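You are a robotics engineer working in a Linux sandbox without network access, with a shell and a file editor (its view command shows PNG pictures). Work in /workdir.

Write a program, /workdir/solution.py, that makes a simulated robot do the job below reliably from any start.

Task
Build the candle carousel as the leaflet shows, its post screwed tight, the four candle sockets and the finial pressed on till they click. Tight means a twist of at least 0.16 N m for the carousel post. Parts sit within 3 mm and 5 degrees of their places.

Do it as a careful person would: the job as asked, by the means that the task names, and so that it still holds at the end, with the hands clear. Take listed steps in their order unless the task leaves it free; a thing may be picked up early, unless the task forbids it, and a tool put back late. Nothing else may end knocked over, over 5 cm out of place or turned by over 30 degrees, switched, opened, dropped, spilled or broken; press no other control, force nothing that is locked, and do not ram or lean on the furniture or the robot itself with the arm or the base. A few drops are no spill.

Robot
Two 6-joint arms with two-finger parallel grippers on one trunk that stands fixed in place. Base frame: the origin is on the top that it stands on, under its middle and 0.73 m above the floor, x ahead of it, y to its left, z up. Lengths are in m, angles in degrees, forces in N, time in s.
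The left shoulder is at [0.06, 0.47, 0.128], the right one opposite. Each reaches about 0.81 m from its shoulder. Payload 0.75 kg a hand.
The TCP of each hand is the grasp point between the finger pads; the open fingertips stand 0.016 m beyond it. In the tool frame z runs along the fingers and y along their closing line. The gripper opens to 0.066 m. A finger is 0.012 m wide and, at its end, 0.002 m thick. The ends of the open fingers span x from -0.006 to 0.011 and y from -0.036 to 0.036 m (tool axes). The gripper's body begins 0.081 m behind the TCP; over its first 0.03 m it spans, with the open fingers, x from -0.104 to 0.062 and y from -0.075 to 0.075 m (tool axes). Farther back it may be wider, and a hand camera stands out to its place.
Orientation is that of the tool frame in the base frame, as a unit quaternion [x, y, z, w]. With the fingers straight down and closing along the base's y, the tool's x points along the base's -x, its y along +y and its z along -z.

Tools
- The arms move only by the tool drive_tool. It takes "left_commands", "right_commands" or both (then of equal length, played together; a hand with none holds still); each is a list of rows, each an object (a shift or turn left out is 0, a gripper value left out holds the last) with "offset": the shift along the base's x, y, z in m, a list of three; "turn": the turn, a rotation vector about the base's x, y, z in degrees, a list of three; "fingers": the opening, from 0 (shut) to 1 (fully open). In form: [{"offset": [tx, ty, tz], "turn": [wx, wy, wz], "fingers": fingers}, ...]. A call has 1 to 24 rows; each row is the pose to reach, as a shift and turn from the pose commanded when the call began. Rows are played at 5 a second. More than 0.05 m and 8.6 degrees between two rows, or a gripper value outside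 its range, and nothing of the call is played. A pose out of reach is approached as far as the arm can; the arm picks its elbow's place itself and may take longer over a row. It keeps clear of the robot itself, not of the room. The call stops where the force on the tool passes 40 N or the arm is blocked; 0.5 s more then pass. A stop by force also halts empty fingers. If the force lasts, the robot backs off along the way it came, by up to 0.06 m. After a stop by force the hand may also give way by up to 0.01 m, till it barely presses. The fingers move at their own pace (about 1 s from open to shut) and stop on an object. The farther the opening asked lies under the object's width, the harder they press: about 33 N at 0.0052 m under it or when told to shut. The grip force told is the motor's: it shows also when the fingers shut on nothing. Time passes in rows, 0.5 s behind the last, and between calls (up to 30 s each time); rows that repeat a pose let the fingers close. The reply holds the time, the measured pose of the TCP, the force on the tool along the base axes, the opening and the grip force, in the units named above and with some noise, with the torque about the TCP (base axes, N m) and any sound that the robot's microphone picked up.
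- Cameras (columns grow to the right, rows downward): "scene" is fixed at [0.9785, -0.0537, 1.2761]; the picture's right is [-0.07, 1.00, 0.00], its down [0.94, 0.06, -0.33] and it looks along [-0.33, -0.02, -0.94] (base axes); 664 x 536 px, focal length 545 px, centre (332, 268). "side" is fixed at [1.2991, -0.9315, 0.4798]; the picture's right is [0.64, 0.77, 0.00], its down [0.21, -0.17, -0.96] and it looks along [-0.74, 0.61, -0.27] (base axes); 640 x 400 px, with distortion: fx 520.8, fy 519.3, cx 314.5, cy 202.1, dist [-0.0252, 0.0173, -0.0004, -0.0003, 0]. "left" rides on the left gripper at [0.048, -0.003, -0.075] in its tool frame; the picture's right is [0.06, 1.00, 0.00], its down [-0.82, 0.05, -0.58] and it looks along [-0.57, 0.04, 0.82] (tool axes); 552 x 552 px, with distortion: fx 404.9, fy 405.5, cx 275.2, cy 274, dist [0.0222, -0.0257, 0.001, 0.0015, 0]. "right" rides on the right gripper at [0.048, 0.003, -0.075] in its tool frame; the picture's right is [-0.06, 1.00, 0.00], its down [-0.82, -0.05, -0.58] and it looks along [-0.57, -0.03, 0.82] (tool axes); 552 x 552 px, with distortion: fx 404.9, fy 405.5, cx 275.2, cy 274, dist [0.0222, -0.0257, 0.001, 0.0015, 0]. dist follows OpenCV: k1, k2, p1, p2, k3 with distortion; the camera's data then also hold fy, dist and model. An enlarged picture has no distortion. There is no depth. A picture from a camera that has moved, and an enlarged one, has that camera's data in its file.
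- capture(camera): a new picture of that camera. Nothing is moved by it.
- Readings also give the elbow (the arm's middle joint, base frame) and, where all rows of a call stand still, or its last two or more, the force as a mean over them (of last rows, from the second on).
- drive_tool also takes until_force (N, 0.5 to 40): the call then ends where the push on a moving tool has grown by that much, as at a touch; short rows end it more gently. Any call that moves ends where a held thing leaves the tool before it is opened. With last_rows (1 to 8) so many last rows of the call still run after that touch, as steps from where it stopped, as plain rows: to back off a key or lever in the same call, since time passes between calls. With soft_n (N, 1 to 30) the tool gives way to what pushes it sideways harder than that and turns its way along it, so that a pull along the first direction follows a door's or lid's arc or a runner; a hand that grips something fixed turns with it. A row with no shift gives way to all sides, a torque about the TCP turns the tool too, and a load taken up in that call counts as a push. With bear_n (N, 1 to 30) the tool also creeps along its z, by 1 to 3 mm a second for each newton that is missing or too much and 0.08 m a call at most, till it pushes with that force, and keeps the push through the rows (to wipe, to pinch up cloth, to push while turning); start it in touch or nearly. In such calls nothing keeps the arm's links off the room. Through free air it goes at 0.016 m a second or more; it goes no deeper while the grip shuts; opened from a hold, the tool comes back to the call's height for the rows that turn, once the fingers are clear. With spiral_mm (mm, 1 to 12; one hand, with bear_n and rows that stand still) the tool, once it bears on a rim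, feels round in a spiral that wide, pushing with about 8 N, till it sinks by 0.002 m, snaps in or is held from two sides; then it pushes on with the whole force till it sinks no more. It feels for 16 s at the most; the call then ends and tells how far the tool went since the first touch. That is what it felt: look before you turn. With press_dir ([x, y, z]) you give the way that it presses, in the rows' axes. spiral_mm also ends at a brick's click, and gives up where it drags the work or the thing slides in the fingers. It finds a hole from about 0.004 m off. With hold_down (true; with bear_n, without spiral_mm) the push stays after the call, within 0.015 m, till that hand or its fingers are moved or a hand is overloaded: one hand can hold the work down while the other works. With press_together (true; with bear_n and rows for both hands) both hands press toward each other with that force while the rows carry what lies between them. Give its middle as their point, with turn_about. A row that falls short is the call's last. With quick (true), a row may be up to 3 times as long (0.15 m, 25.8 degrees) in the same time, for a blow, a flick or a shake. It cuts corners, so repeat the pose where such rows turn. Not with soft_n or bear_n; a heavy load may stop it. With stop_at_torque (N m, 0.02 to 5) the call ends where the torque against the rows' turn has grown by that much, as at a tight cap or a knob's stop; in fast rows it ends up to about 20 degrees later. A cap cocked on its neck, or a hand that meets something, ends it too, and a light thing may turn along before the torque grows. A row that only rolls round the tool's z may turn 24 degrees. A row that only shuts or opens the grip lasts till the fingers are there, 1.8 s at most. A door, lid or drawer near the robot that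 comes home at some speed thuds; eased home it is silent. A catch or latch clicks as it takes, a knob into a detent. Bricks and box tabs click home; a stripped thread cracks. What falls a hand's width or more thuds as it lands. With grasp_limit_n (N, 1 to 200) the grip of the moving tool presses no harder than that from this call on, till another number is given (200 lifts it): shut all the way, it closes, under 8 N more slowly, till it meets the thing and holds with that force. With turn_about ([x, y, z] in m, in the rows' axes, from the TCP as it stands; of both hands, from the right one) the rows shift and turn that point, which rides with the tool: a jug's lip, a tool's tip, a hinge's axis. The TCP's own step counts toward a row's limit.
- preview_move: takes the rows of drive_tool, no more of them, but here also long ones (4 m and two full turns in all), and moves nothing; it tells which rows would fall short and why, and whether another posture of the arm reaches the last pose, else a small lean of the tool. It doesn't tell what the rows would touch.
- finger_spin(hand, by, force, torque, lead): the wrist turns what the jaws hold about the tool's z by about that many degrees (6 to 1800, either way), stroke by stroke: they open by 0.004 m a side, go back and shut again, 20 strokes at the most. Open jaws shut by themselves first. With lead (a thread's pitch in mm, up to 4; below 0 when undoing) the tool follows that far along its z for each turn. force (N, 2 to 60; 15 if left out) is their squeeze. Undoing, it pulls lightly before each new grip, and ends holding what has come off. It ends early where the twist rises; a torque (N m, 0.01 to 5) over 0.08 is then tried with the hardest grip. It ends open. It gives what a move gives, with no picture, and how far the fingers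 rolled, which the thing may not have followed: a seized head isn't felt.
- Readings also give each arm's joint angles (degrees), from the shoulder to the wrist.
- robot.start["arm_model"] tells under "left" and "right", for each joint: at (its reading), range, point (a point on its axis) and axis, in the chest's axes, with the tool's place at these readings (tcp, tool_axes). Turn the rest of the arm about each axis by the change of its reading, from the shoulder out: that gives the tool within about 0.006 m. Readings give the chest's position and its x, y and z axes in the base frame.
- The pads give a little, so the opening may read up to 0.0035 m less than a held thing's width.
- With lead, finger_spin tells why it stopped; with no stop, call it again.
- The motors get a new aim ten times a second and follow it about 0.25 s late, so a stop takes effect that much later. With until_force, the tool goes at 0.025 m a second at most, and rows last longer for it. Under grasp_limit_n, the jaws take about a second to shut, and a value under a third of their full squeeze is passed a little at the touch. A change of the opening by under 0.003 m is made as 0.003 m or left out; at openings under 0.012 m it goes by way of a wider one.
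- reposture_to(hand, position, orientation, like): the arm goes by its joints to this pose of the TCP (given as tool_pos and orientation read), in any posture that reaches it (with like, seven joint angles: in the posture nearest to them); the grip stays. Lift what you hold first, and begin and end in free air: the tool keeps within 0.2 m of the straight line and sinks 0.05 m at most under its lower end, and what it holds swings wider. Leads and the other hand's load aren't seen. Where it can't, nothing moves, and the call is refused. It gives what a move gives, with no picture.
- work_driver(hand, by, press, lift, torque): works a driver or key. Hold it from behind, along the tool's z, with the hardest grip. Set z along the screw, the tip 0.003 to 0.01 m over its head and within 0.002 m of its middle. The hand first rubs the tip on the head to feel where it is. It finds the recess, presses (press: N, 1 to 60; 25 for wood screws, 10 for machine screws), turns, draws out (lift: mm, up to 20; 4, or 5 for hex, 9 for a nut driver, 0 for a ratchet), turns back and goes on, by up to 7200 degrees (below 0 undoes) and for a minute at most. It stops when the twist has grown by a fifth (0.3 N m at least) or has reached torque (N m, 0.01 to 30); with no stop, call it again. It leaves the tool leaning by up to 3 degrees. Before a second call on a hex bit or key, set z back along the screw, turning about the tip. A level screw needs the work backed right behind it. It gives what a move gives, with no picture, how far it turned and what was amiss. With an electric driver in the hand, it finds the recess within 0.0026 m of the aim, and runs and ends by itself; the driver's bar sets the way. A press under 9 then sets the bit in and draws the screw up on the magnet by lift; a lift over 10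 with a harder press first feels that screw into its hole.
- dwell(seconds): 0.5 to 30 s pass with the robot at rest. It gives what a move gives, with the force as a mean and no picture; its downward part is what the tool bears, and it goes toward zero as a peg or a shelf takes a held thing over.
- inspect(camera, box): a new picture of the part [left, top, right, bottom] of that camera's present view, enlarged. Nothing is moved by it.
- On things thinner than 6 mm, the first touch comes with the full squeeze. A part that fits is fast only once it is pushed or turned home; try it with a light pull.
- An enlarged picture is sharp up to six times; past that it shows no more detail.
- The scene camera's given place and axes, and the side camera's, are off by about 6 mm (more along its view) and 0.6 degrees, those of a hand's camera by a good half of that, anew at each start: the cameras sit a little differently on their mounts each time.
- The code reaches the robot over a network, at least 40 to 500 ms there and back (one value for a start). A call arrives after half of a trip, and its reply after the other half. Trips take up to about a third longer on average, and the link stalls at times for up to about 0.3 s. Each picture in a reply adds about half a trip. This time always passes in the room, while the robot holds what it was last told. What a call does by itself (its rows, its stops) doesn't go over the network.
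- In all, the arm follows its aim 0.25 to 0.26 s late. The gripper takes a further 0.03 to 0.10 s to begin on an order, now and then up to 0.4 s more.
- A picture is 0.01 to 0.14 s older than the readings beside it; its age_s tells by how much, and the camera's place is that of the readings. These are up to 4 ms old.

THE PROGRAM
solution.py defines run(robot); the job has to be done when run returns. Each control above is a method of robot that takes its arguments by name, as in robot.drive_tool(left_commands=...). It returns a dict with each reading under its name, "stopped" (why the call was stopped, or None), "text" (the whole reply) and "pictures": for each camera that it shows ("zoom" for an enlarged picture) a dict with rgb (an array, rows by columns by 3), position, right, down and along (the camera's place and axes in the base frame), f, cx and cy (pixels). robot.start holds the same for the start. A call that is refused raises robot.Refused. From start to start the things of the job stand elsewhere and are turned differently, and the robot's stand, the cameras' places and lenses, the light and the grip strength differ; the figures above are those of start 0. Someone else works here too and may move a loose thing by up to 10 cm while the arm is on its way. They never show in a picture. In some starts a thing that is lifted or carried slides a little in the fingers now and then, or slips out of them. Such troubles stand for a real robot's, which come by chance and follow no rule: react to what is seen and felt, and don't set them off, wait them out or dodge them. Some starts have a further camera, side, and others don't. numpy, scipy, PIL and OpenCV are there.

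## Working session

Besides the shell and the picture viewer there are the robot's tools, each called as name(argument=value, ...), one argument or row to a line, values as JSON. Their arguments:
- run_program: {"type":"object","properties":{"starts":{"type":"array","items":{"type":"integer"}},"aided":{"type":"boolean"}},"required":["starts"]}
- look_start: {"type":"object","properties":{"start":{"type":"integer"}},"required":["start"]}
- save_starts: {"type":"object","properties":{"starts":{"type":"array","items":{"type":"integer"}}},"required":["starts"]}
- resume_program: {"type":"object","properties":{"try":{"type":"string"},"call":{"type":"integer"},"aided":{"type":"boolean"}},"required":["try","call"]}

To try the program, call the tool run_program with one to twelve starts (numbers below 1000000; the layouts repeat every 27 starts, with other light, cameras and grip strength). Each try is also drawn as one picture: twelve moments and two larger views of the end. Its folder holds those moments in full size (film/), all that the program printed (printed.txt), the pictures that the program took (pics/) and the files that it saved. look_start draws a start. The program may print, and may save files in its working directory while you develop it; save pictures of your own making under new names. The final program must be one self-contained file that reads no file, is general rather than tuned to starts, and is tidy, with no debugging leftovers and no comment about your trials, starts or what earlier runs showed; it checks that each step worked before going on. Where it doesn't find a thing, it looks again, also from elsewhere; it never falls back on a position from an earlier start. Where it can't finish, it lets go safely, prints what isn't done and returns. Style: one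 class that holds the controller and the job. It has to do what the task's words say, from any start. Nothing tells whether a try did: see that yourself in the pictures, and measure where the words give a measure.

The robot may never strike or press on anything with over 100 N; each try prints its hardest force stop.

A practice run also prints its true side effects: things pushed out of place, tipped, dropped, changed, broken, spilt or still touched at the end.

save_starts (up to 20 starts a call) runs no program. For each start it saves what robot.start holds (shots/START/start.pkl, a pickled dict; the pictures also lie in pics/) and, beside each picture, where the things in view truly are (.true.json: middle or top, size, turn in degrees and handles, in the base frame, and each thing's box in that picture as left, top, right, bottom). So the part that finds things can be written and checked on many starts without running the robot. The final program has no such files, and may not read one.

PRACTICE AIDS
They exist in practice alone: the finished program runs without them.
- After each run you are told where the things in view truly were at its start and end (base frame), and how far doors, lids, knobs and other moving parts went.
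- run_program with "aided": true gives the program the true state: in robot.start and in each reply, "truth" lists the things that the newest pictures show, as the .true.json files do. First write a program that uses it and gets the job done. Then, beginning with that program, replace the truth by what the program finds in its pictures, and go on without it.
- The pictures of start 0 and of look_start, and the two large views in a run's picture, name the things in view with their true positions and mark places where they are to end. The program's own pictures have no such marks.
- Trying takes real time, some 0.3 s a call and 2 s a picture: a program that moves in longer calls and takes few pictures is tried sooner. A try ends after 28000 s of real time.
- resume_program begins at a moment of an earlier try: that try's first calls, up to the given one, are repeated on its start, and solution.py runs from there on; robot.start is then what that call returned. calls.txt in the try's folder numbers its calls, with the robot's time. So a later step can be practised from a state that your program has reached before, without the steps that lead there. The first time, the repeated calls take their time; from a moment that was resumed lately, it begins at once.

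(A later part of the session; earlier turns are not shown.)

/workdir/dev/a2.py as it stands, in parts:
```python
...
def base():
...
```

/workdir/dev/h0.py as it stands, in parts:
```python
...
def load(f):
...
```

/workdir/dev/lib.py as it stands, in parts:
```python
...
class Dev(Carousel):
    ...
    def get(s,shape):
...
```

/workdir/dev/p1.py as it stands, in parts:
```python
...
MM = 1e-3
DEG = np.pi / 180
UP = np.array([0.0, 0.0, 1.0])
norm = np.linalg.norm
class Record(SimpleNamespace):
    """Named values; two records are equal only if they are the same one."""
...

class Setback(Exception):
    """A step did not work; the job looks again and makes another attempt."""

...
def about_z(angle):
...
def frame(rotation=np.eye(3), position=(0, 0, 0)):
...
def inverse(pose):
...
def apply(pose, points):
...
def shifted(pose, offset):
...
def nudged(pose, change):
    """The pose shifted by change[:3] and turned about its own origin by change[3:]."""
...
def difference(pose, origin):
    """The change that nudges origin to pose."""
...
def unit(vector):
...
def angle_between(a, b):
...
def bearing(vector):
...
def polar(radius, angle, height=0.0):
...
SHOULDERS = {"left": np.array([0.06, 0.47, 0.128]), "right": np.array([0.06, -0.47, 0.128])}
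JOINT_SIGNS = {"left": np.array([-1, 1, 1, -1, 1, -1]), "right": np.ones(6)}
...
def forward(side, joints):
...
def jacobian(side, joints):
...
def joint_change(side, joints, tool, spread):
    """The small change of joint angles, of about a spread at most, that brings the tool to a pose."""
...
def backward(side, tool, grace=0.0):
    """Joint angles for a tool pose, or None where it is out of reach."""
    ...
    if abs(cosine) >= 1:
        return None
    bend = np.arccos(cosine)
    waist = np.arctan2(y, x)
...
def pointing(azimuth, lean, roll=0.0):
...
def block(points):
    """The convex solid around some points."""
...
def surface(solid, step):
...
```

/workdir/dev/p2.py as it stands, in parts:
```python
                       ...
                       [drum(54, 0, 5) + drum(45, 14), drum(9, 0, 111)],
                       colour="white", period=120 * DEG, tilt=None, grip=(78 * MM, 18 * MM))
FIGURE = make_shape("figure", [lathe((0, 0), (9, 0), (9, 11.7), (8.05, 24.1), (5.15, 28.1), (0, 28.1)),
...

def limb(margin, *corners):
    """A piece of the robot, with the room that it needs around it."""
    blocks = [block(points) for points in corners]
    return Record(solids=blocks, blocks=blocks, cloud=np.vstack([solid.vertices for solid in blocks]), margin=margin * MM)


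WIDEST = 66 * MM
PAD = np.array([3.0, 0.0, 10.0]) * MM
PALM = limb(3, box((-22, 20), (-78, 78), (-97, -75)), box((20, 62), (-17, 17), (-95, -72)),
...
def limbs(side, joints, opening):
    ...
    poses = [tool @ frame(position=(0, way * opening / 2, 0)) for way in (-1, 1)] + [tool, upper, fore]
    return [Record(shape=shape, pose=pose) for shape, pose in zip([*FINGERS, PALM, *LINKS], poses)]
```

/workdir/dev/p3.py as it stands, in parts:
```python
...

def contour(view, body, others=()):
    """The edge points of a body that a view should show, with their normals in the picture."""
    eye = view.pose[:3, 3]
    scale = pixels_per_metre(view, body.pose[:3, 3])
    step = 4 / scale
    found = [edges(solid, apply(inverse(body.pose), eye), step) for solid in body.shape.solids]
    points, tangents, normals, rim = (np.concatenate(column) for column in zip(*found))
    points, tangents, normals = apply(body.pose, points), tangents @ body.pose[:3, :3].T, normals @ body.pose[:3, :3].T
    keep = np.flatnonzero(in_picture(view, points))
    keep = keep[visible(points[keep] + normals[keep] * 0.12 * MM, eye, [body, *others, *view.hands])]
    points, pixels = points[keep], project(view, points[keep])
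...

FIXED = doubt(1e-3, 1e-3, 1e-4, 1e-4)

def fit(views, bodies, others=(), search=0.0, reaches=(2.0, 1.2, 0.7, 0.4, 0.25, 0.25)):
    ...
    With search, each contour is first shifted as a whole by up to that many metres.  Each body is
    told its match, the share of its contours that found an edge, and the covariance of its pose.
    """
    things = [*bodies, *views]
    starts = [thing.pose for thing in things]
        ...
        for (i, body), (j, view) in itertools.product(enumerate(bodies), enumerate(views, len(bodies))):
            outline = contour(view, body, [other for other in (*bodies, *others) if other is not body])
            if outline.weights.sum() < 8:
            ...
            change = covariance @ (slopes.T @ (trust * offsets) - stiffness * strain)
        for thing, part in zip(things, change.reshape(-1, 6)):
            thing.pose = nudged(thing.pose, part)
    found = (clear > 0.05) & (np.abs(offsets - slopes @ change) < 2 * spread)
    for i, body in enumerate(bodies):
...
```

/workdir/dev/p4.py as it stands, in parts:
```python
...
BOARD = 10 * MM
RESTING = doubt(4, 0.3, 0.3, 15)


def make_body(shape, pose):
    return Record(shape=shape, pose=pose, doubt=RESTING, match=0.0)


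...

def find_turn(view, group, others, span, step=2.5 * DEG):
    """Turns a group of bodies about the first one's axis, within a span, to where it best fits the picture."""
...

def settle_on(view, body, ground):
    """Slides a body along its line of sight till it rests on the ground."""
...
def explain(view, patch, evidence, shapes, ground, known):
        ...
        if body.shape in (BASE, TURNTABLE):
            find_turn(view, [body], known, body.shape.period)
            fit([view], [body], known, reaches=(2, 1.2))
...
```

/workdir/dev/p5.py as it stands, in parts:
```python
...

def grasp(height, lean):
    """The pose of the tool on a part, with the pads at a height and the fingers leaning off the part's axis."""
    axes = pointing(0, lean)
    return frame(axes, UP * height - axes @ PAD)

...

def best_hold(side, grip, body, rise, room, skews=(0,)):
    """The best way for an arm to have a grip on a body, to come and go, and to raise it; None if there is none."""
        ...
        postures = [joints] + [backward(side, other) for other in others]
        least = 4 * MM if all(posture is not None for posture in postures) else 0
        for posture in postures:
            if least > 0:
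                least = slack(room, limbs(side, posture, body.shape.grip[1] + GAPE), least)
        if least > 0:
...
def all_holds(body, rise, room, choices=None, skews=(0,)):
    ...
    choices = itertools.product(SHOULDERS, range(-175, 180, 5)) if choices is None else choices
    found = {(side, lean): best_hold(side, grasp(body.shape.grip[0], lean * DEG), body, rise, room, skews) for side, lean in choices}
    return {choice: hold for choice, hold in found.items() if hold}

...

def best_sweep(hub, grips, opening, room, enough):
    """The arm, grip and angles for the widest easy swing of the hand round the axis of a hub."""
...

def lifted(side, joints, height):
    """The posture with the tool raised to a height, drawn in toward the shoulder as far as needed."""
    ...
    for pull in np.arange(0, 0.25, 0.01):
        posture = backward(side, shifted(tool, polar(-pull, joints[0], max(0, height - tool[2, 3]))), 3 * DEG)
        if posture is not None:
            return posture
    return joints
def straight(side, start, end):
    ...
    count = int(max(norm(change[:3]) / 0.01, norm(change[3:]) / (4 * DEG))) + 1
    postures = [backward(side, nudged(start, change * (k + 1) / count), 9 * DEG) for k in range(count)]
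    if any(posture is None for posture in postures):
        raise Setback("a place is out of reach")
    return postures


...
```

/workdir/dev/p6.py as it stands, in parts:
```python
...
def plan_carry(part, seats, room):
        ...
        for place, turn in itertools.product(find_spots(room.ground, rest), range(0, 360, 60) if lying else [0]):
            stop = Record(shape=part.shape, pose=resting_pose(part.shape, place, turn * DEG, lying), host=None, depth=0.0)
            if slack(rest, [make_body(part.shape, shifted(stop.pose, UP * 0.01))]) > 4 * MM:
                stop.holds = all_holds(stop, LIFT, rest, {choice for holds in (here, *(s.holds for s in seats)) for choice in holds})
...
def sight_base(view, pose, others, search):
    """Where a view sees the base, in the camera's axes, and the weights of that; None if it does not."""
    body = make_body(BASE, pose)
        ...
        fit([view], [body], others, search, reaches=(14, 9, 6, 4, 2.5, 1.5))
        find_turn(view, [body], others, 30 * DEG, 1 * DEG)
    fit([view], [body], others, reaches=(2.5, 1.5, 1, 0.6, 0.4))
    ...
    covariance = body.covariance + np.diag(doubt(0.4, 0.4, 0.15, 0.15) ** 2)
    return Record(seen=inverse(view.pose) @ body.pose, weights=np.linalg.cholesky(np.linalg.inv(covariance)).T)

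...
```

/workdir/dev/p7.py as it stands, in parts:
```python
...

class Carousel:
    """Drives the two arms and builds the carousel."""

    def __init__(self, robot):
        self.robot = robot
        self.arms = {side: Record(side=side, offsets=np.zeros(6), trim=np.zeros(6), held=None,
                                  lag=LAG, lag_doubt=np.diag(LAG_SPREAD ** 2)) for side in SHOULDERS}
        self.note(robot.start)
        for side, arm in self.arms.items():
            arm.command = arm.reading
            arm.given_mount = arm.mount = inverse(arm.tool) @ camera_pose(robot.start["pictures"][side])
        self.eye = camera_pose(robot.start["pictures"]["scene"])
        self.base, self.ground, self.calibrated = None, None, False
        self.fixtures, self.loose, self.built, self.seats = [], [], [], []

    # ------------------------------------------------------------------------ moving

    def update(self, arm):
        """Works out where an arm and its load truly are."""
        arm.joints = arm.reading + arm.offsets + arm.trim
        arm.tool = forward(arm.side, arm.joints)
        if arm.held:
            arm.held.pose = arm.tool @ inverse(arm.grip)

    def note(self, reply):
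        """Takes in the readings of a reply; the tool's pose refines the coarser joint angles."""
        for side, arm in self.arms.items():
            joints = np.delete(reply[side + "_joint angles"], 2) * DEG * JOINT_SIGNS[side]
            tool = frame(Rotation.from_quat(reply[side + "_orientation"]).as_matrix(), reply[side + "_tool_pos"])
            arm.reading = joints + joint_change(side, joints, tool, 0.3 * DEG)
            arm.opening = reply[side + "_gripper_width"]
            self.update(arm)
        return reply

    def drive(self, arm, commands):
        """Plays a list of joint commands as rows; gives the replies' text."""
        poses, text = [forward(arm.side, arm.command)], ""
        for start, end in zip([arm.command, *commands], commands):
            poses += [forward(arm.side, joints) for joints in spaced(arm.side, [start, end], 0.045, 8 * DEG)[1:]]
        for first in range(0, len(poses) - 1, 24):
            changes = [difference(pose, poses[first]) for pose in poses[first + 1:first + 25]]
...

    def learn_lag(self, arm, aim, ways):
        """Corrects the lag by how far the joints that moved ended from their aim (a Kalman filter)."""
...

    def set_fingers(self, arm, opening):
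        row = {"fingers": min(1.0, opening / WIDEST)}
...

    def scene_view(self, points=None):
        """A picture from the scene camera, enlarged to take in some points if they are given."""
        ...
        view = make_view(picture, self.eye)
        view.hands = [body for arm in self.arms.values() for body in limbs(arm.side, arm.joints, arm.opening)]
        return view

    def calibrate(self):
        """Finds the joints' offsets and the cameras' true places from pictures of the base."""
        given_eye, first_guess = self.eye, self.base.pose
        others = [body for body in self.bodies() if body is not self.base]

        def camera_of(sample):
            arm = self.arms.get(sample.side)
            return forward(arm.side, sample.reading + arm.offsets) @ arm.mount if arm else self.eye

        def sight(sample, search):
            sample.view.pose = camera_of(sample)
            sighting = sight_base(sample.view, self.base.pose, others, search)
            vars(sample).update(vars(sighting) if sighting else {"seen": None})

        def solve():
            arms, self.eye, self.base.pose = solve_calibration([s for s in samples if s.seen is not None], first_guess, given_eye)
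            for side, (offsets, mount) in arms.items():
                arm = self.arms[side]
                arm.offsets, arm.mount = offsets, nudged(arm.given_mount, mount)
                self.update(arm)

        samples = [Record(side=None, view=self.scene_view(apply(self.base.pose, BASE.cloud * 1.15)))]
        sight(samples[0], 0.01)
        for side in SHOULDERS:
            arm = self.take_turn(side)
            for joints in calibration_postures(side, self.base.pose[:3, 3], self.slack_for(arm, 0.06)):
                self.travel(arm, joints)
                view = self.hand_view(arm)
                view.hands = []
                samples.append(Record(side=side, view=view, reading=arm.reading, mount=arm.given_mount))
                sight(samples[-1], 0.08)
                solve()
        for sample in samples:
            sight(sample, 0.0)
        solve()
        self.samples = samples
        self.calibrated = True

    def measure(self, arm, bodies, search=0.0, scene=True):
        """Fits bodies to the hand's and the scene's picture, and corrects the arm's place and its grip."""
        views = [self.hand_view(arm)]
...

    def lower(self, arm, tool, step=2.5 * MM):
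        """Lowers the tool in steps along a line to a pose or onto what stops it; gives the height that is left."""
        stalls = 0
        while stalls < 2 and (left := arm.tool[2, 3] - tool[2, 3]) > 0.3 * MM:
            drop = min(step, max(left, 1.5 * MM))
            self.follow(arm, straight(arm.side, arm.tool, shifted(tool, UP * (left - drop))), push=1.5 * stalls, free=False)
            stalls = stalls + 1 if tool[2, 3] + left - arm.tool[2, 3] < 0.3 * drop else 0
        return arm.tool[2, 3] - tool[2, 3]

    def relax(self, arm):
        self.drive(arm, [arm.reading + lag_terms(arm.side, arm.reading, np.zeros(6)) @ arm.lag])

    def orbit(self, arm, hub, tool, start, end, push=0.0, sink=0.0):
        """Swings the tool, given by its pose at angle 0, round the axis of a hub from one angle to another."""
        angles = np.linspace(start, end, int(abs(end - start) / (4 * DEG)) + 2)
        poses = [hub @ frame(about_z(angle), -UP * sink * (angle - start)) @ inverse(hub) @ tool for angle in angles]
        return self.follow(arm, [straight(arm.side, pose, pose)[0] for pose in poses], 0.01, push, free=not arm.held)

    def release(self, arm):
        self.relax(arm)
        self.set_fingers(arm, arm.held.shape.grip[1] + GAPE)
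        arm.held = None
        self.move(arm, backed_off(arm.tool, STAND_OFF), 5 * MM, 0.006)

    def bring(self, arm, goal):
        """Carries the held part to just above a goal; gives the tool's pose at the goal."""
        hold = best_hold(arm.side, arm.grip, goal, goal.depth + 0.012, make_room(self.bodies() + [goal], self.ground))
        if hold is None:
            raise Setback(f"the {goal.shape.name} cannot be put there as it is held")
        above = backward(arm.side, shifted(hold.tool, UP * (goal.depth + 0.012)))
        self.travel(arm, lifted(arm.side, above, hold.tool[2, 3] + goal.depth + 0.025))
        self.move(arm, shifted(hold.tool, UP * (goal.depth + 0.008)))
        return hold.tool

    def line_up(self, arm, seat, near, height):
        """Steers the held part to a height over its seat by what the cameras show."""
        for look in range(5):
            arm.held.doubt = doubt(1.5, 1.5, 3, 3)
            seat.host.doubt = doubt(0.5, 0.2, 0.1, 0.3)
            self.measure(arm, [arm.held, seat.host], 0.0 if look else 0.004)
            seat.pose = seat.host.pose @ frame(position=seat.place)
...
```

```bash
cd /workdir/dev; cat e10.py; grep -h heard runs/023_start0/texts.txt | head -3; grep -h -o "stopped[^\\\\]*" runs/*/texts.txt | sort | uniq -c | head; python - <<'E'
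import json,glob,collections
for s in range(17):
    L=json.load(open(f'/workdir/shots/{s}/pics/000_scene.true.json'))['things']
    c=collections.Counter(t['name'].split()[-1] for t in L); b=[t for t in L if 'base' in t['name']][0]
    print(s,len(L),b['centre'][:2],[t['name'].split()[-1][:3] for t in L if t['tilt']>5],end=' | ')
E
mkdir -p old; cp p?.py h0.py old/
```

```text
def tr(c,tag=''):
    c.scene_view(apply(c.base.pose,BASE.cloud)); T={t['name'][9:]:t for t in c.robot.pic['truth']}
    print(tag,*['%s %s y%d t%s'%(k,T[k]['centre'],T[k]['yaw'],T[k]['tilt']) for k in('base','post') if k in T])
def run(robot):
    c=Dev(robot,'/workdir/runs/017_start0/s2.pkl'); arm=c.arms['right']; post=arm.held; seat=[s for s in c.seats if s.shape is POST][0]
    c.release(arm); c.loose.remove(post); c.built.append(post); tr(c,'rel')
    arm=c.take_turn('left'); c.set_fingers(arm,.018)
    grip=grasp(POST,35*DEG); A0,A1=30*DEG,-120*DEG
    def hub(): return frame(position=post.pose[:3,3])
    def at(a): return hub()@frame(about_z(a))@grip
    c.travel(arm,backward('left',backed_off(at(A0),.04))); c.move(arm,backed_off(at(A0),.02))
    for n in range(12):
        post.doubt=doubt(2,.5,1,.01); c.base.doubt=doubt(2,.1,.1,3); c.measure(arm,[post,c.base],.003,scene=n==0)
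        c.move(arm,at(A0),.8*MM); c.set_fingers(arm,0); H=hub(); T=H@grip
        if n==0: c.save('s3')
        for a,b in ((A0,(A0+A1)/2),((A0+A1)/2,A1)):
            c.orbit(arm,H,T,a,b,push=2); print('  lag',c.strain(arm).round(1),'tau',c.tau(arm)[3:],'err',(difference(arm.tool,H@frame(about_z(b))@grip)/E6).round(1))
        c.relax(arm); c.set_fingers(arm,.018); tr(c,'n%d'%n); c.orbit(arm,H,T,A1,A0); print('call',c.robot.n)
110 drive_tool "t: 262.1\nleft_tool_pos: [0.2802, 0.63, 0.3018]\nleft_orientation: [-0.315, 0.942, 0.065, 0.091]\nleft_wrist_force: [-0.6, 0.1, 0.4]\nleft_ft_torque: [0.0, -0.02, -0.04]\nleft_gripper_width: 0.066\nleft_grasp_force: 0.1\nleft_joint angles: [-32.6, -22.8, 0.0, 99.6, -4.6, 91.3, 3.8]\nleft_elbow: [0.008, 0.437, 0.4281]\nright_tool_pos: [0.4309, -0.0048, 0.05]\nright_orientation: [-0.303, 0.944, 0.043, 0.122]\nright_wrist_force: [-7.9, -8.1, 6.9]\nright_ft_torque: [0.06, -0.03, 0.0]\nright_gripper_width: 0.0\nright_grasp_force: 23.2\nright_joint angles: [52.7, 44.1, 0.0, 57.2, -4.4, 64.5, 18.5]\nright_elbow: [0.2118, -0.2699, 0.3019]\nright joints allow a turn about the tool's z of: [150.0, -190.0]\nchest position: [-0.0001, 0.0, 0.1282]\nchest axes: [[1.0, 0.0, 0.0001], [0.0, 1.0, 0.0], [-0.0001, 0.0, 1.0]]\nheard: snap" [("right joints allow a turn about the tool's z of", [150.0, -190.0]), ('heard', 'snap')]
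0 16 [0.464, 0.068] ['soc', 'fin'] | 1 16 [0.482, 0.032] ['fig', 'soc', 'fin'] | 2 16 [0.471, -0.05] ['fin'] | 3 16 [0.487, 0.049] ['fig', 'fin'] | 4 16 [0.446, 0.077] ['fig', 'fin'] | 5 16 [0.473, -0.017] ['fin'] | 6 16 [0.446, -0.013] ['fin'] | 7 16 [0.455, -0.02] ['fin'] | 8 16 [0.494, 0.08] ['soc', 'fin'] | 9 16 [0.466, 0.056] ['fig', 'fig', 'fin'] | 10 16 [0.45, 0.071] ['fig', 'fin'] | 11 16 [0.477, -0.019] ['fin'] | 12 16 [0.464, 0.039] ['fin'] | 13 16 [0.476, 0.065] ['fig', 'fin'] | 14 16 [0.469, -0.039] ['fin'] | 15 16 [0.458, 0.054] ['soc', 'fin'] | 16 16 [0.471, 0.081] ['fin'] | 
```

```bash
cd /workdir/dev; python - <<'E'
import re
def sub(f,a,b,n=1):
    s=open(f).read(); assert s.count(a)>=1,(f,a); open(f,'w').write(s.replace(a,b) if n==0 else s.replace(a,b,n))
# p1: Body
sub('p1.py','''class Setback(Exception):''','''class Body(Record):
    """A shape in a pose.  A body that has a host moves with it."""

    def __init__(self, shape, offset, host=None, **facts):
        super().__init__(shape=shape, offset=offset, host=host, doubt=RESTING, match=0.0, **facts)

    @property
    def pose(self):
        return self.host.pose @ self.offset if self.host else self.offset

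    @pose.setter
    def pose(self, pose):
        self.offset = inverse(self.host.pose) @ pose if self.host else pose


class Setback(Exception):''')
# p2
sub('p2.py','''def limb(margin, *corners):
    """A piece of the robot, with the room that it needs around it."""
    blocks = [block(points) for points in corners]
    return Record(solids=blocks, blocks=blocks, cloud=np.vstack([solid.vertices for solid in blocks]), margin=margin * MM)
''','''# Parts that click: the height to press them at, and for some leans the point of the shut fingers that does it.
PRESSING = {SOCKET: (26 * MM, {10: (2.7, 0, 6.6), 15: (3.1, 0, 7.2), 20: (3.5, 0, 7.8), 30: (4.4, 0, 9.1), 40: (5.4, 0, 10.5)}),
            FINIAL: (32 * MM, {65: (10.5, 0, 4), 60: (10.5, 0, 4)})}
THREAD, PITCH = 4 * MM, 1 * MM
TIGHT = 0.16


def make_seats(host):
    """All the seats on a body and on its guests.  Once filled, a seat stands for the part in it."""
    seats = []
    for shape, place, depth in SEATS.get(host.shape, []):
        home = frame(position=place * MM)
        seat = Body(shape, home, host, home=home, depth=depth * MM, filled=False, done=False)
        seats += [seat, *make_seats(seat)]
    return seats


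def misplacement(seat, pose):
    """How far a pose is from a seat's home: sideways, in height and in tilt."""
    error = inverse(seat.host.pose @ seat.home) @ pose
    return norm(error[:2, 3]), error[2, 3], angle_between(error[:3, 2], UP)


def limb(margin, *corners):
    """A piece of the robot, with the room that it needs; its cloud keeps the other arm at a distance."""
    blocks = [block(points) for points in corners]
    shells = [surface(solid, 12 * MM) - solid.centre for solid in blocks]
    cloud = np.vstack([solid.centre + shell + 12 * MM * unit(shell) for solid, shell in zip(blocks, shells)])
    return Record(solids=blocks, blocks=blocks, cloud=cloud, margin=margin * MM)
''')
sub('p2.py','PAD = np.array([3.0, 0.0, 10.0]) * MM','PAD, TIP = np.array([[3.0, 0.0, 10.0], [8.0, 0.0, 15.0]]) * MM')
sub('p2.py','return [Record(shape=shape, pose=pose) for shape, pose in zip([*FINGERS, PALM, *LINKS], poses)]','return [Body(shape, pose) for shape, pose in zip([*FINGERS, PALM, *LINKS], poses)]')
sub('p2.py','colour="white", period=120 * DEG, tilt=None','colour="white", period=120 * DEG, tilt=114 * DEG')
# p3
sub('p3.py','''def contour(view, body, others=()):
    """The edge points of a body that a view should show, with their normals in the picture."""
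    eye = view.pose[:3, 3]
    scale = pixels_per_metre(view, body.pose[:3, 3])
    step = 4 / scale
    found = [edges(solid, apply(inverse(body.pose), eye), step) for solid in body.shape.solids]
    points, tangents, normals, rim = (np.concatenate(column) for column in zip(*found))
    points, tangents, normals = apply(body.pose, points), tangents @ body.pose[:3, :3].T, normals @ body.pose[:3, :3].T
''','''def family(body, others):
    """A body and those of the others that sit on it; parts whose free turning would show are left out."""
    guests = [other for other in others if other.host is body and not other.shape.period]
    return [body] + [member for guest in guests for member in family(guest, others)]


def contour(view, members, others=()):
    """The edge points of some bodies that a view should show, with their normals in the picture."""
    eye, found = view.pose[:3, 3], []
    scale = pixels_per_metre(view, members[0].pose[:3, 3])
    for member in members:
        pose = member.pose
        for solid in member.shape.solids:
            points, tangents, normals, rim = edges(solid, apply(inverse(pose), eye), 4 / scale)
            found.append((apply(pose, points), tangents @ pose[:3, :3].T, normals @ pose[:3, :3].T, rim))
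    points, tangents, normals, rim = (np.concatenate(column) for column in zip(*found))
''')
sub('p3.py','eye, [body, *others, *view.hands])]','eye, {*members, *others, *view.hands})]')
sub('p3.py','outline = contour(view, body, [other for other in (*bodies, *others) if other is not body])','outline = contour(view, family(body, others), [*bodies, *others])')
sub('p3.py','''        for thing, part in zip(things, change.reshape(-1, 6)):
            thing.pose = nudged(thing.pose, part)
''','''        poses = [nudged(thing.pose, part) for thing, part in zip(things, change.reshape(-1, 6))]
        for thing, pose in zip(things, poses):
            thing.pose = pose
''')
sub('p3.py','''told its match, the share of its contours that found an edge, and the covariance of its pose.
''','''told its match, the share of its contours that found an edge, and the covariance of its pose.
    Hosts come before their guests in the list.
''')
sub('p3.py','FIXED = doubt(1e-3, 1e-3, 1e-4, 1e-4)','FIXED, RESTING, HELD = doubt(1e-3, 1e-3, 1e-4, 1e-4), doubt(4, 0.3, 0.3, 15), doubt(1.5, 1.5, 3, 3)')
# p4
sub('p4.py','''RESTING = doubt(4, 0.3, 0.3, 15)


def make_body(shape, pose):
    return Record(shape=shape, pose=pose, doubt=RESTING, match=0.0)
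''','')
s=open('p4.py').read(); a=s.index('def find_turn'); b=s.index('def settle_on')
s=s[:a]+'''def find_turn(view, body, others, span, step=2.5 * DEG):
    """Turns a body about its axis, within a span, to where it and its guests best fit the picture."""
    start, scores = body.pose, {}
    for turn in sorted(np.arange(-span / 2, span / 2, step), key=abs):
        body.pose = start @ frame(about_z(turn))
        outline = contour(view, family(body, others), others)
        scores[turn] = (best_shift(view, outline, 0)[1] - 0.2) * outline.weights.sum() if len(outline.points) else 0
    body.pose = start @ frame(about_z(max(scores, key=scores.get)))


'''+s[b:]
s=s.replace('find_turn(view, [body], known','find_turn(view, body, known').replace('make_body(','Body(').replace('Record(shape=shape, pose=pose)','Body(shape, pose)')
open('p4.py','w').write(s)
for f in('p6.py',):
    s=open(f).read().replace('make_body(','Body(').replace('find_turn(view, [body]','find_turn(view, body'); open(f,'w').write(s)
sub('p6.py','stop = Record(shape=part.shape, pose=resting_pose(part.shape, place, turn * DEG, lying), host=None, depth=0.0)','stop = Body(part.shape, resting_pose(part.shape, place, turn * DEG, lying), depth=0.0)')
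# p5
sub('p5.py','''def grasp(height, lean):
    """The pose of the tool on a part, with the pads at a height and the fingers leaning off the part's axis."""
    axes = pointing(0, lean)
    return frame(axes, UP * height - axes @ PAD)''','''def grasp(height, lean, point=PAD):
    """The pose of the tool on a part, with a point of the fingers at a height on its axis and leaning off it."""
    axes = pointing(0, lean * DEG)
    return frame(axes, UP * height - axes @ point)''')
sub('p5.py','def best_hold(side, grip, body, rise, room, skews=(0,)):','def best_hold(side, grip, body, opening, rise, room, skews=(0,)):')
sub('p5.py','limbs(side, posture, body.shape.grip[1] + GAPE)','limbs(side, posture, opening)')
sub('p5.py','''    found = {(side, lean): best_hold(side, grasp(body.shape.grip[0], lean * DEG), body, rise, room, skews) for side, lean in choices}
''','''    height, width = body.shape.grip
    found = {(side, lean): best_hold(side, grasp(height, lean), body, width + GAPE, rise, room, skews) for side, lean in choices}
''')
s=open('p5.py').read(); a=s.index('def best_sweep'); b=s.index('def lifted')
s=s[:a]+'''def find_sweeps(hub, grips, opening, room, enough):
    """The ways to swing a hand clockwise round the axis of a hub; wide and easy ones have more merit."""
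    sweeps = []
    for side, grip in itertools.product(SHOULDERS, grips):
        run = []
        for angle in bearing(SHOULDERS[side] - hub[:3, 3]) + np.arange(-180, 362, 3) * DEG:
            tool = hub @ frame(about_z(angle)) @ grip
            joints, before = backward(side, tool), backward(side, backed_off(tool, 0.03))
            if (joints is not None and before is not None and awkwardness(joints) < 2.5
                    and (not run or np.abs(joints - run[-1][1]).max() < 15 * DEG)
                    and slack(room, limbs(side, joints, opening), 2 * MM) > 0):
                run.append((angle, joints))
                continue
            while len(run) > 1 and run[-1][0] - run[0][0] > enough:
                run.pop(0 if awkwardness(run[0][1]) > awkwardness(run[-1][1]) else -1)
            if len(run) > 7:
                angles, postures = zip(*run)
                merit = np.ptp(angles) / enough - 0.1 * np.mean([awkwardness(joints) for joints in postures])
                sweeps.append(Record(side=side, grip=grip, opening=opening, start=angles[-1], end=angles[0],
                                     postures=postures, merit=merit))
            run = []
    return sweeps


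def best_brace(sweep, base, bodies, ground):
    """The best way for the other arm to press its shut fingertips on the base during a sweep, or None."""
    side = next(side for side in SHOULDERS if side != sweep.side)
    crowd = [body for joints in (*sweep.postures[::5], sweep.postures[-1]) for body in limbs(sweep.side, joints, sweep.opening)]
    room = make_room([*bodies, *crowd], ground)
    spots = [Body(BASE, frame(position=polar(radius, angle * DEG, 16 * MM)), base)
             for radius in (0.055, 0.075) for angle in range(0, 360, 15)]
    holds = [best_hold(side, grasp(6 * MM, lean, TIP), spot, 0.0, 0.03, room) for spot in spots for lean in (15, 30)]
    return min(filter(None, holds), key=lambda hold: hold.cost, default=None)


'''+s[b:]
open('p5.py','w').write(s)
E
python - <<'E'
s=open('/workdir/dev/p7.py').read()
a=s.index('class Carousel'); head=s[:a]
body='''class Carousel:
    """Drives the two arms and builds the carousel."""

    def __init__(self, robot):
        self.robot = robot
        self.arms = {side: Record(side=side, offsets=np.zeros(6), trim=np.zeros(6), held=None, shut=False,
                                  lag=LAG, lag_doubt=np.diag(LAG_SPREAD ** 2)) for side in SHOULDERS}
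        self.clicks = 0
        self.note(robot.start)
        for side, arm in self.arms.items():
            arm.command = arm.reading
            arm.given_mount = arm.mount = inverse(arm.tool) @ camera_pose(robot.start["pictures"][side])
        self.given_eye = self.eye = camera_pose(robot.start["pictures"]["scene"])
        self.base, self.ground, self.calibrated = None, None, False
        self.fixtures, self.loose, self.seats = [], [], []

    def bodies(self):
        """All that is known to be on the table."""
        held = [arm.held for arm in self.arms.values()]
        built = [self.base, *(seat for seat in self.seats if seat.filled)] if self.base else []
        return [body for body in (*self.fixtures, *built, *self.loose) if body not in held]

    def other(self, arm):
        return next(other for other in self.arms.values() if other is not arm)

    # ------------------------------------------------------------------------ moving

    def update(self, arm):
        """Works out where an arm and its load truly are."""
        arm.joints = arm.reading + arm.offsets + arm.trim
        arm.tool = forward(arm.side, arm.joints)
        arm.limbs = limbs(arm.side, arm.joints, arm.opening)
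        if arm.held:
            arm.held.pose = arm.tool @ inverse(arm.grip)

    def note(self, reply):
        """Takes in the readings of a reply; the tool's pose refines the coarser joint angles."""
        self.clicks += any(sound in str(reply.get("heard")) for sound in ("snap", "click"))
        for side, arm in self.arms.items():
            joints = np.delete(reply[side + "_joint angles"], 2) * DEG * JOINT_SIGNS[side]
            tool = frame(Rotation.from_quat(reply[side + "_orientation"]).as_matrix(), reply[side + "_tool_pos"])
            arm.reading = joints + joint_change(side, joints, tool, 0.3 * DEG)
            arm.opening, arm.squeeze = reply[side + "_gripper_width"], reply[side + "_grasp_force"]
            arm.torques = jacobian(side, arm.reading).T @ np.r_[reply[side + "_wrist_force"], reply[side + "_ft_torque"]]
            self.update(arm)
        return reply

    def drive(self, arm, commands):
        """Plays a list of joint commands as rows."""
        poses = [forward(arm.side, arm.command)]
        for start, end in zip([arm.command, *commands], commands):
            poses += [forward(arm.side, joints) for joints in spaced(arm.side, [start, end], 0.045, 8 * DEG)[1:]]
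        for first in range(0, len(poses) - 1, 24):
            changes = [difference(pose, poses[first]) for pose in poses[first + 1:first + 25]]
            rows = [{"offset": change[:3].tolist(), "turn": (change[3:] / DEG).tolist()} for change in changes]
            stopped = self.note(self.robot.drive_tool(**{arm.side + "_commands": rows}))["stopped"]
            if stopped:
                known = np.arange(len(LAG)) >= 6
                arm.command, arm.lag = arm.reading, arm.lag * known
                arm.lag_doubt = arm.lag_doubt * np.outer(known, known) + np.diag(np.r_[(LAG_SPREAD[:6] / 3) ** 2, 0 * LAG[6:]])
                raise Setback(f"the {arm.side} arm was stopped: {stopped}")
        arm.command = commands[-1]

    def follow(self, arm, postures, pace=0.03, push=0.0, free=True):
        """Leads the joints through postures, ahead by their lag, and pushes down with so many newtons."""
        path = spaced(arm.side, [arm.reading, *(joints - arm.offsets - arm.trim for joints in postures)], pace)
        strains = [torques(jacobian(arm.side, joints), forward(arm.side, joints)[:3, :3] @ PAD, push) / STIFFNESS
                   for joints in path]
        ways = np.clip((np.diff(path, axis=0) + (strains[-1] if len(path) == 2 else 0)) / (0.04 * DEG), -1, 1)
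        commands = [joints + strain + lag_terms(arm.side, joints, way, push) @ arm.lag
                    for joints, strain, way in zip(path, strains, [ways[0], *ways])]
        rest = path[-1] + strains[-1] + lag_terms(arm.side, path[-1], np.zeros(6)) @ arm.lag
        before = arm.reading
        self.drive(arm, commands + [commands[-1], rest])
        if free and not push:
            self.learn_lag(arm, path[-1], ways[-1] * (np.abs(ways[-1]) == 1) * (np.abs(path[-1] - before) > 0.1 * DEG))

'''
a=s.index('    def learn_lag'); b=s.index('    def set_fingers'); body+=s[a:b]
body+='''    def lower(self, arm, tool, step=2.5 * MM):
        """Lowers the tool in steps along a line to a pose or onto what stops it."""
        stalls = 0
        while stalls < 2 and (left := arm.tool[2, 3] - tool[2, 3]) > 0.3 * MM:
            drop = min(step, max(left, 1.5 * MM))
            self.follow(arm, straight(arm.side, arm.tool, shifted(tool, UP * (left - drop))), push=1.5 * stalls, free=False)
            stalls = stalls + 1 if tool[2, 3] + left - arm.tool[2, 3] < 0.3 * drop else 0

    def bear_down(self, arm, tool, pushes):
        """Pushes down at a pose with one force after another, till something clicks."""
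        clicks, fix = self.clicks, np.zeros(6)
        for push in pushes:
            if self.clicks == clicks:
                self.follow(arm, [posture(arm.side, nudged(tool, fix))], push=push)
                fix[:2] = np.clip(fix + 0.5 * difference(tool, arm.tool), -3 * MM, 3 * MM)[:2]

    def relax(self, arm):
        """Takes the strain out of an arm where it stands."""
        self.drive(arm, [arm.reading + lag_terms(arm.side, arm.reading, np.zeros(6)) @ arm.lag])

    def set_fingers(self, arm, opening):
        row = {"fingers": min(1.0, opening / WIDEST)}
        arm.shut = not opening
        self.note(self.robot.drive_tool(**{arm.side + "_commands": [row, row]}))

    def slack_for(self, arm, least=FAR):
        """A function that tells how much room an arm and its load have in a posture."""
        room = make_room(self.bodies() + self.other(arm).limbs, self.ground)

        def slack_at(joints):
            load = [Body(arm.held.shape, forward(arm.side, joints) @ inverse(arm.grip))] if arm.held else []
            return slack(room, limbs(arm.side, joints, arm.opening) + load, least)
        return slack_at

    def travel(self, arm, joints):
        """Takes an arm to a posture, over whatever is in the way."""
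        arm.trim = np.zeros(6)
        self.update(arm)
        wanted = 0.02 if self.calibrated else 0.05
        self.follow(arm, find_route(arm.side, arm.joints, joints, self.slack_for(arm, wanted), wanted))

    def park(self, arm):
        way = np.sign(SHOULDERS[arm.side][1])
        joints = backward(arm.side, frame(pointing(way * 35 * DEG, 10 * DEG), (0.28, way * 0.62, 0.3)))
        if np.abs(joints - arm.joints).max() < 10 * DEG:
            return
        if self.ground is None:
            self.follow(arm, [lifted(arm.side, arm.joints, 0.33), joints])
        else:
            self.travel(arm, joints)

    def take_turn(self, side):
        """The arm of a side, with the other one out of its way."""
        self.park(self.other(self.arms[side]))
        return self.arms[side]

    def withdraw(self, arm):
        """Draws an empty hand out from among the things, backward or upward, whichever leaves more room."""
        slack_at, ways = self.slack_for(arm, 0.01), []
        if slack_at(arm.joints) >= 0.01:
            return
        for way in (-arm.tool[:3, 2], unit(UP - arm.tool[:3, 2]), UP):
            path = [backward(arm.side, shifted(arm.tool, way * STAND_OFF * share), 5 * DEG) for share in (0.15, 0.4, 0.7, 1)]
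            if all(joints is not None for joints in path):
                ways.append((sum(map(slack_at, path)), path))
        if ways:
            self.follow(arm, max(ways, key=lambda way: way[0])[1], 0.006)

    # ------------------------------------------------------------------------ looking

    def hand_view(self, arm):
        picture = self.robot.capture(camera=arm.side)["pictures"][arm.side]
        view = make_view(picture, arm.tool @ arm.mount)
        view.hands = arm.limbs[:2] + self.other(arm).limbs
        return view

'''
a=s.index('    def scene_view'); b=s.index('    def calibrate')
body+=s[a:b].replace('for body in limbs(arm.side, arm.joints, arm.opening)]','for body in arm.limbs]')
body+='''    def calibrate(self):
        """Finds the joints' offsets and the cameras' true places from pictures of the base."""
        first_guess = self.base.pose
        others = [body for body in self.bodies() if body is not self.base]

        def sight(sample, search):
            arm = self.arms.get(sample.side)
            sample.view.pose = forward(arm.side, sample.reading + arm.offsets) @ arm.mount if arm else self.eye
            sample.seen, sample.weights = sight_base(sample.view, self.base.pose, others, search)

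        def solve():
            seen = [sample for sample in samples if sample.seen is not None]
            arms, self.eye, self.base.pose = solve_calibration(seen, first_guess, self.given_eye)
            for side, (offsets, mount) in arms.items():
                arm = self.arms[side]
                arm.offsets, arm.mount = offsets, nudged(arm.given_mount, mount)
                self.update(arm)

        samples = [Record(side=None, view=self.scene_view(apply(self.base.pose, BASE.cloud * 1.15)))]
        sight(samples[0], 0.01)
        for side in SHOULDERS:
            arm = self.take_turn(side)
            for joints in calibration_postures(side, self.base.pose[:3, 3], self.slack_for(arm, 0.06)):
                self.travel(arm, joints)
                samples.append(Record(side=side, view=self.hand_view(arm), reading=arm.reading, mount=arm.given_mount))
                samples[-1].view.hands = []
                sight(samples[-1], 0.08)
                solve()
        for sample in samples:
            sight(sample, 0.0)
        solve()
        self.park(arm)
        check = Body(BASE, self.base.pose)
        fit([self.scene_view(apply(check.pose, BASE.cloud * 1.15))], [check], others, 0.01)
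        if check.match < 0.5 or norm(check.pose[:3, 3] - self.base.pose[:3, 3]) > 2 * MM:
            raise Setback("the base moved while the cameras were calibrated on it")
        if any(sum(sample.side == side and sample.seen is not None for sample in samples) < 5 for side in SHOULDERS):
            raise Setback("a hand's camera saw too little of the base")
        self.calibrated = True

    def measure(self, arm, doubts, search=0.0, scene=True):
        """Fits bodies, given with their doubts, to new pictures, and corrects the arm's place and its grip."""
        bodies, views = list(doubts), [self.hand_view(arm)]
        for body in bodies:
            body.doubt = doubts[body]
        views[0].doubt = doubt(1.0, 1.0, 0.25, 0.25)
        if scene:
            views.append(self.scene_view(np.vstack([apply(body.pose, body.shape.cloud[::5]) for body in bodies])))
        others = [body for body in self.bodies() if body not in bodies]
        fit(views, bodies, others, search)
        for body in bodies:
            if body.shape.period and body.doubt[5] > 5 * DEG:
                find_turn(views[0], body, [other for other in (*bodies, *others) if other is not body], 30 * DEG)
                fit(views, bodies, others)
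        tool = views[0].pose @ inverse(arm.mount)
        arm.trim = arm.trim + joint_change(arm.side, arm.joints, tool, 2 * DEG)
        if arm.held in bodies:
            arm.grip = inverse(arm.held.pose) @ tool
        self.update(arm)
        return views

'''
open('/workdir/dev/p7.py','w').write(head+body)
def sub(f,a,b):
    f='/workdir/dev/'+f; s=open(f).read(); assert a in s,(f,a); open(f,'w').write(s.replace(a,b))
sub('p6.py','''    """Where a view sees the base, in the camera's axes, and the weights of that; None if it does not."""''','''    """Where a view sees the base, in the camera's axes, and the weights of that; both None if it does not."""''')
sub('p6.py','''        return None
    covariance''','''        return None, None
    covariance''')
sub('p6.py','return Record(seen=inverse(view.pose) @ body.pose, weights=np.linalg.cholesky(np.linalg.inv(covariance)).T)','return inverse(view.pose) @ body.pose, np.linalg.cholesky(np.linalg.inv(covariance)).T')
sub('p5.py','''    postures = [backward(side, nudged(start, change * (k + 1) / count), 9 * DEG) for k in range(count)]
    if any(posture is None for posture in postures):
        raise Setback("a place is out of reach")
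    return postures
''','''    return [posture(side, nudged(start, change * (k + 1) / count)) for k in range(count)]
''')
sub('p5.py','''def lifted(''','''def posture(side, tool):
    """The joint angles for a pose close to one that was planned."""
    joints = backward(side, tool, 9 * DEG)
    if joints is None:
        raise Setback("a place is out of reach")
    return joints


def lifted(''')
sub('p5.py','''        posture = backward(side, shifted(tool, polar(-pull, joints[0], max(0, height - tool[2, 3]))), 3 * DEG)
        if posture is not None:
            return posture''','''        raised = backward(side, shifted(tool, polar(-pull, joints[0], max(0, height - tool[2, 3]))), 3 * DEG)
        if raised is not None:
            return raised''')
sub('p5.py','''        least = 4 * MM if all(posture is not None for posture in postures) else 0
        for posture in postures:
            if least > 0:
                least = slack(room, limbs(side, posture, opening), least)''','''        least = 4 * MM if all(angles is not None for angles in postures) else 0
        for angles in postures:
            if least > 0:
                least = slack(room, limbs(side, angles, opening), least)''')
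E
```

```text
(no output)
```

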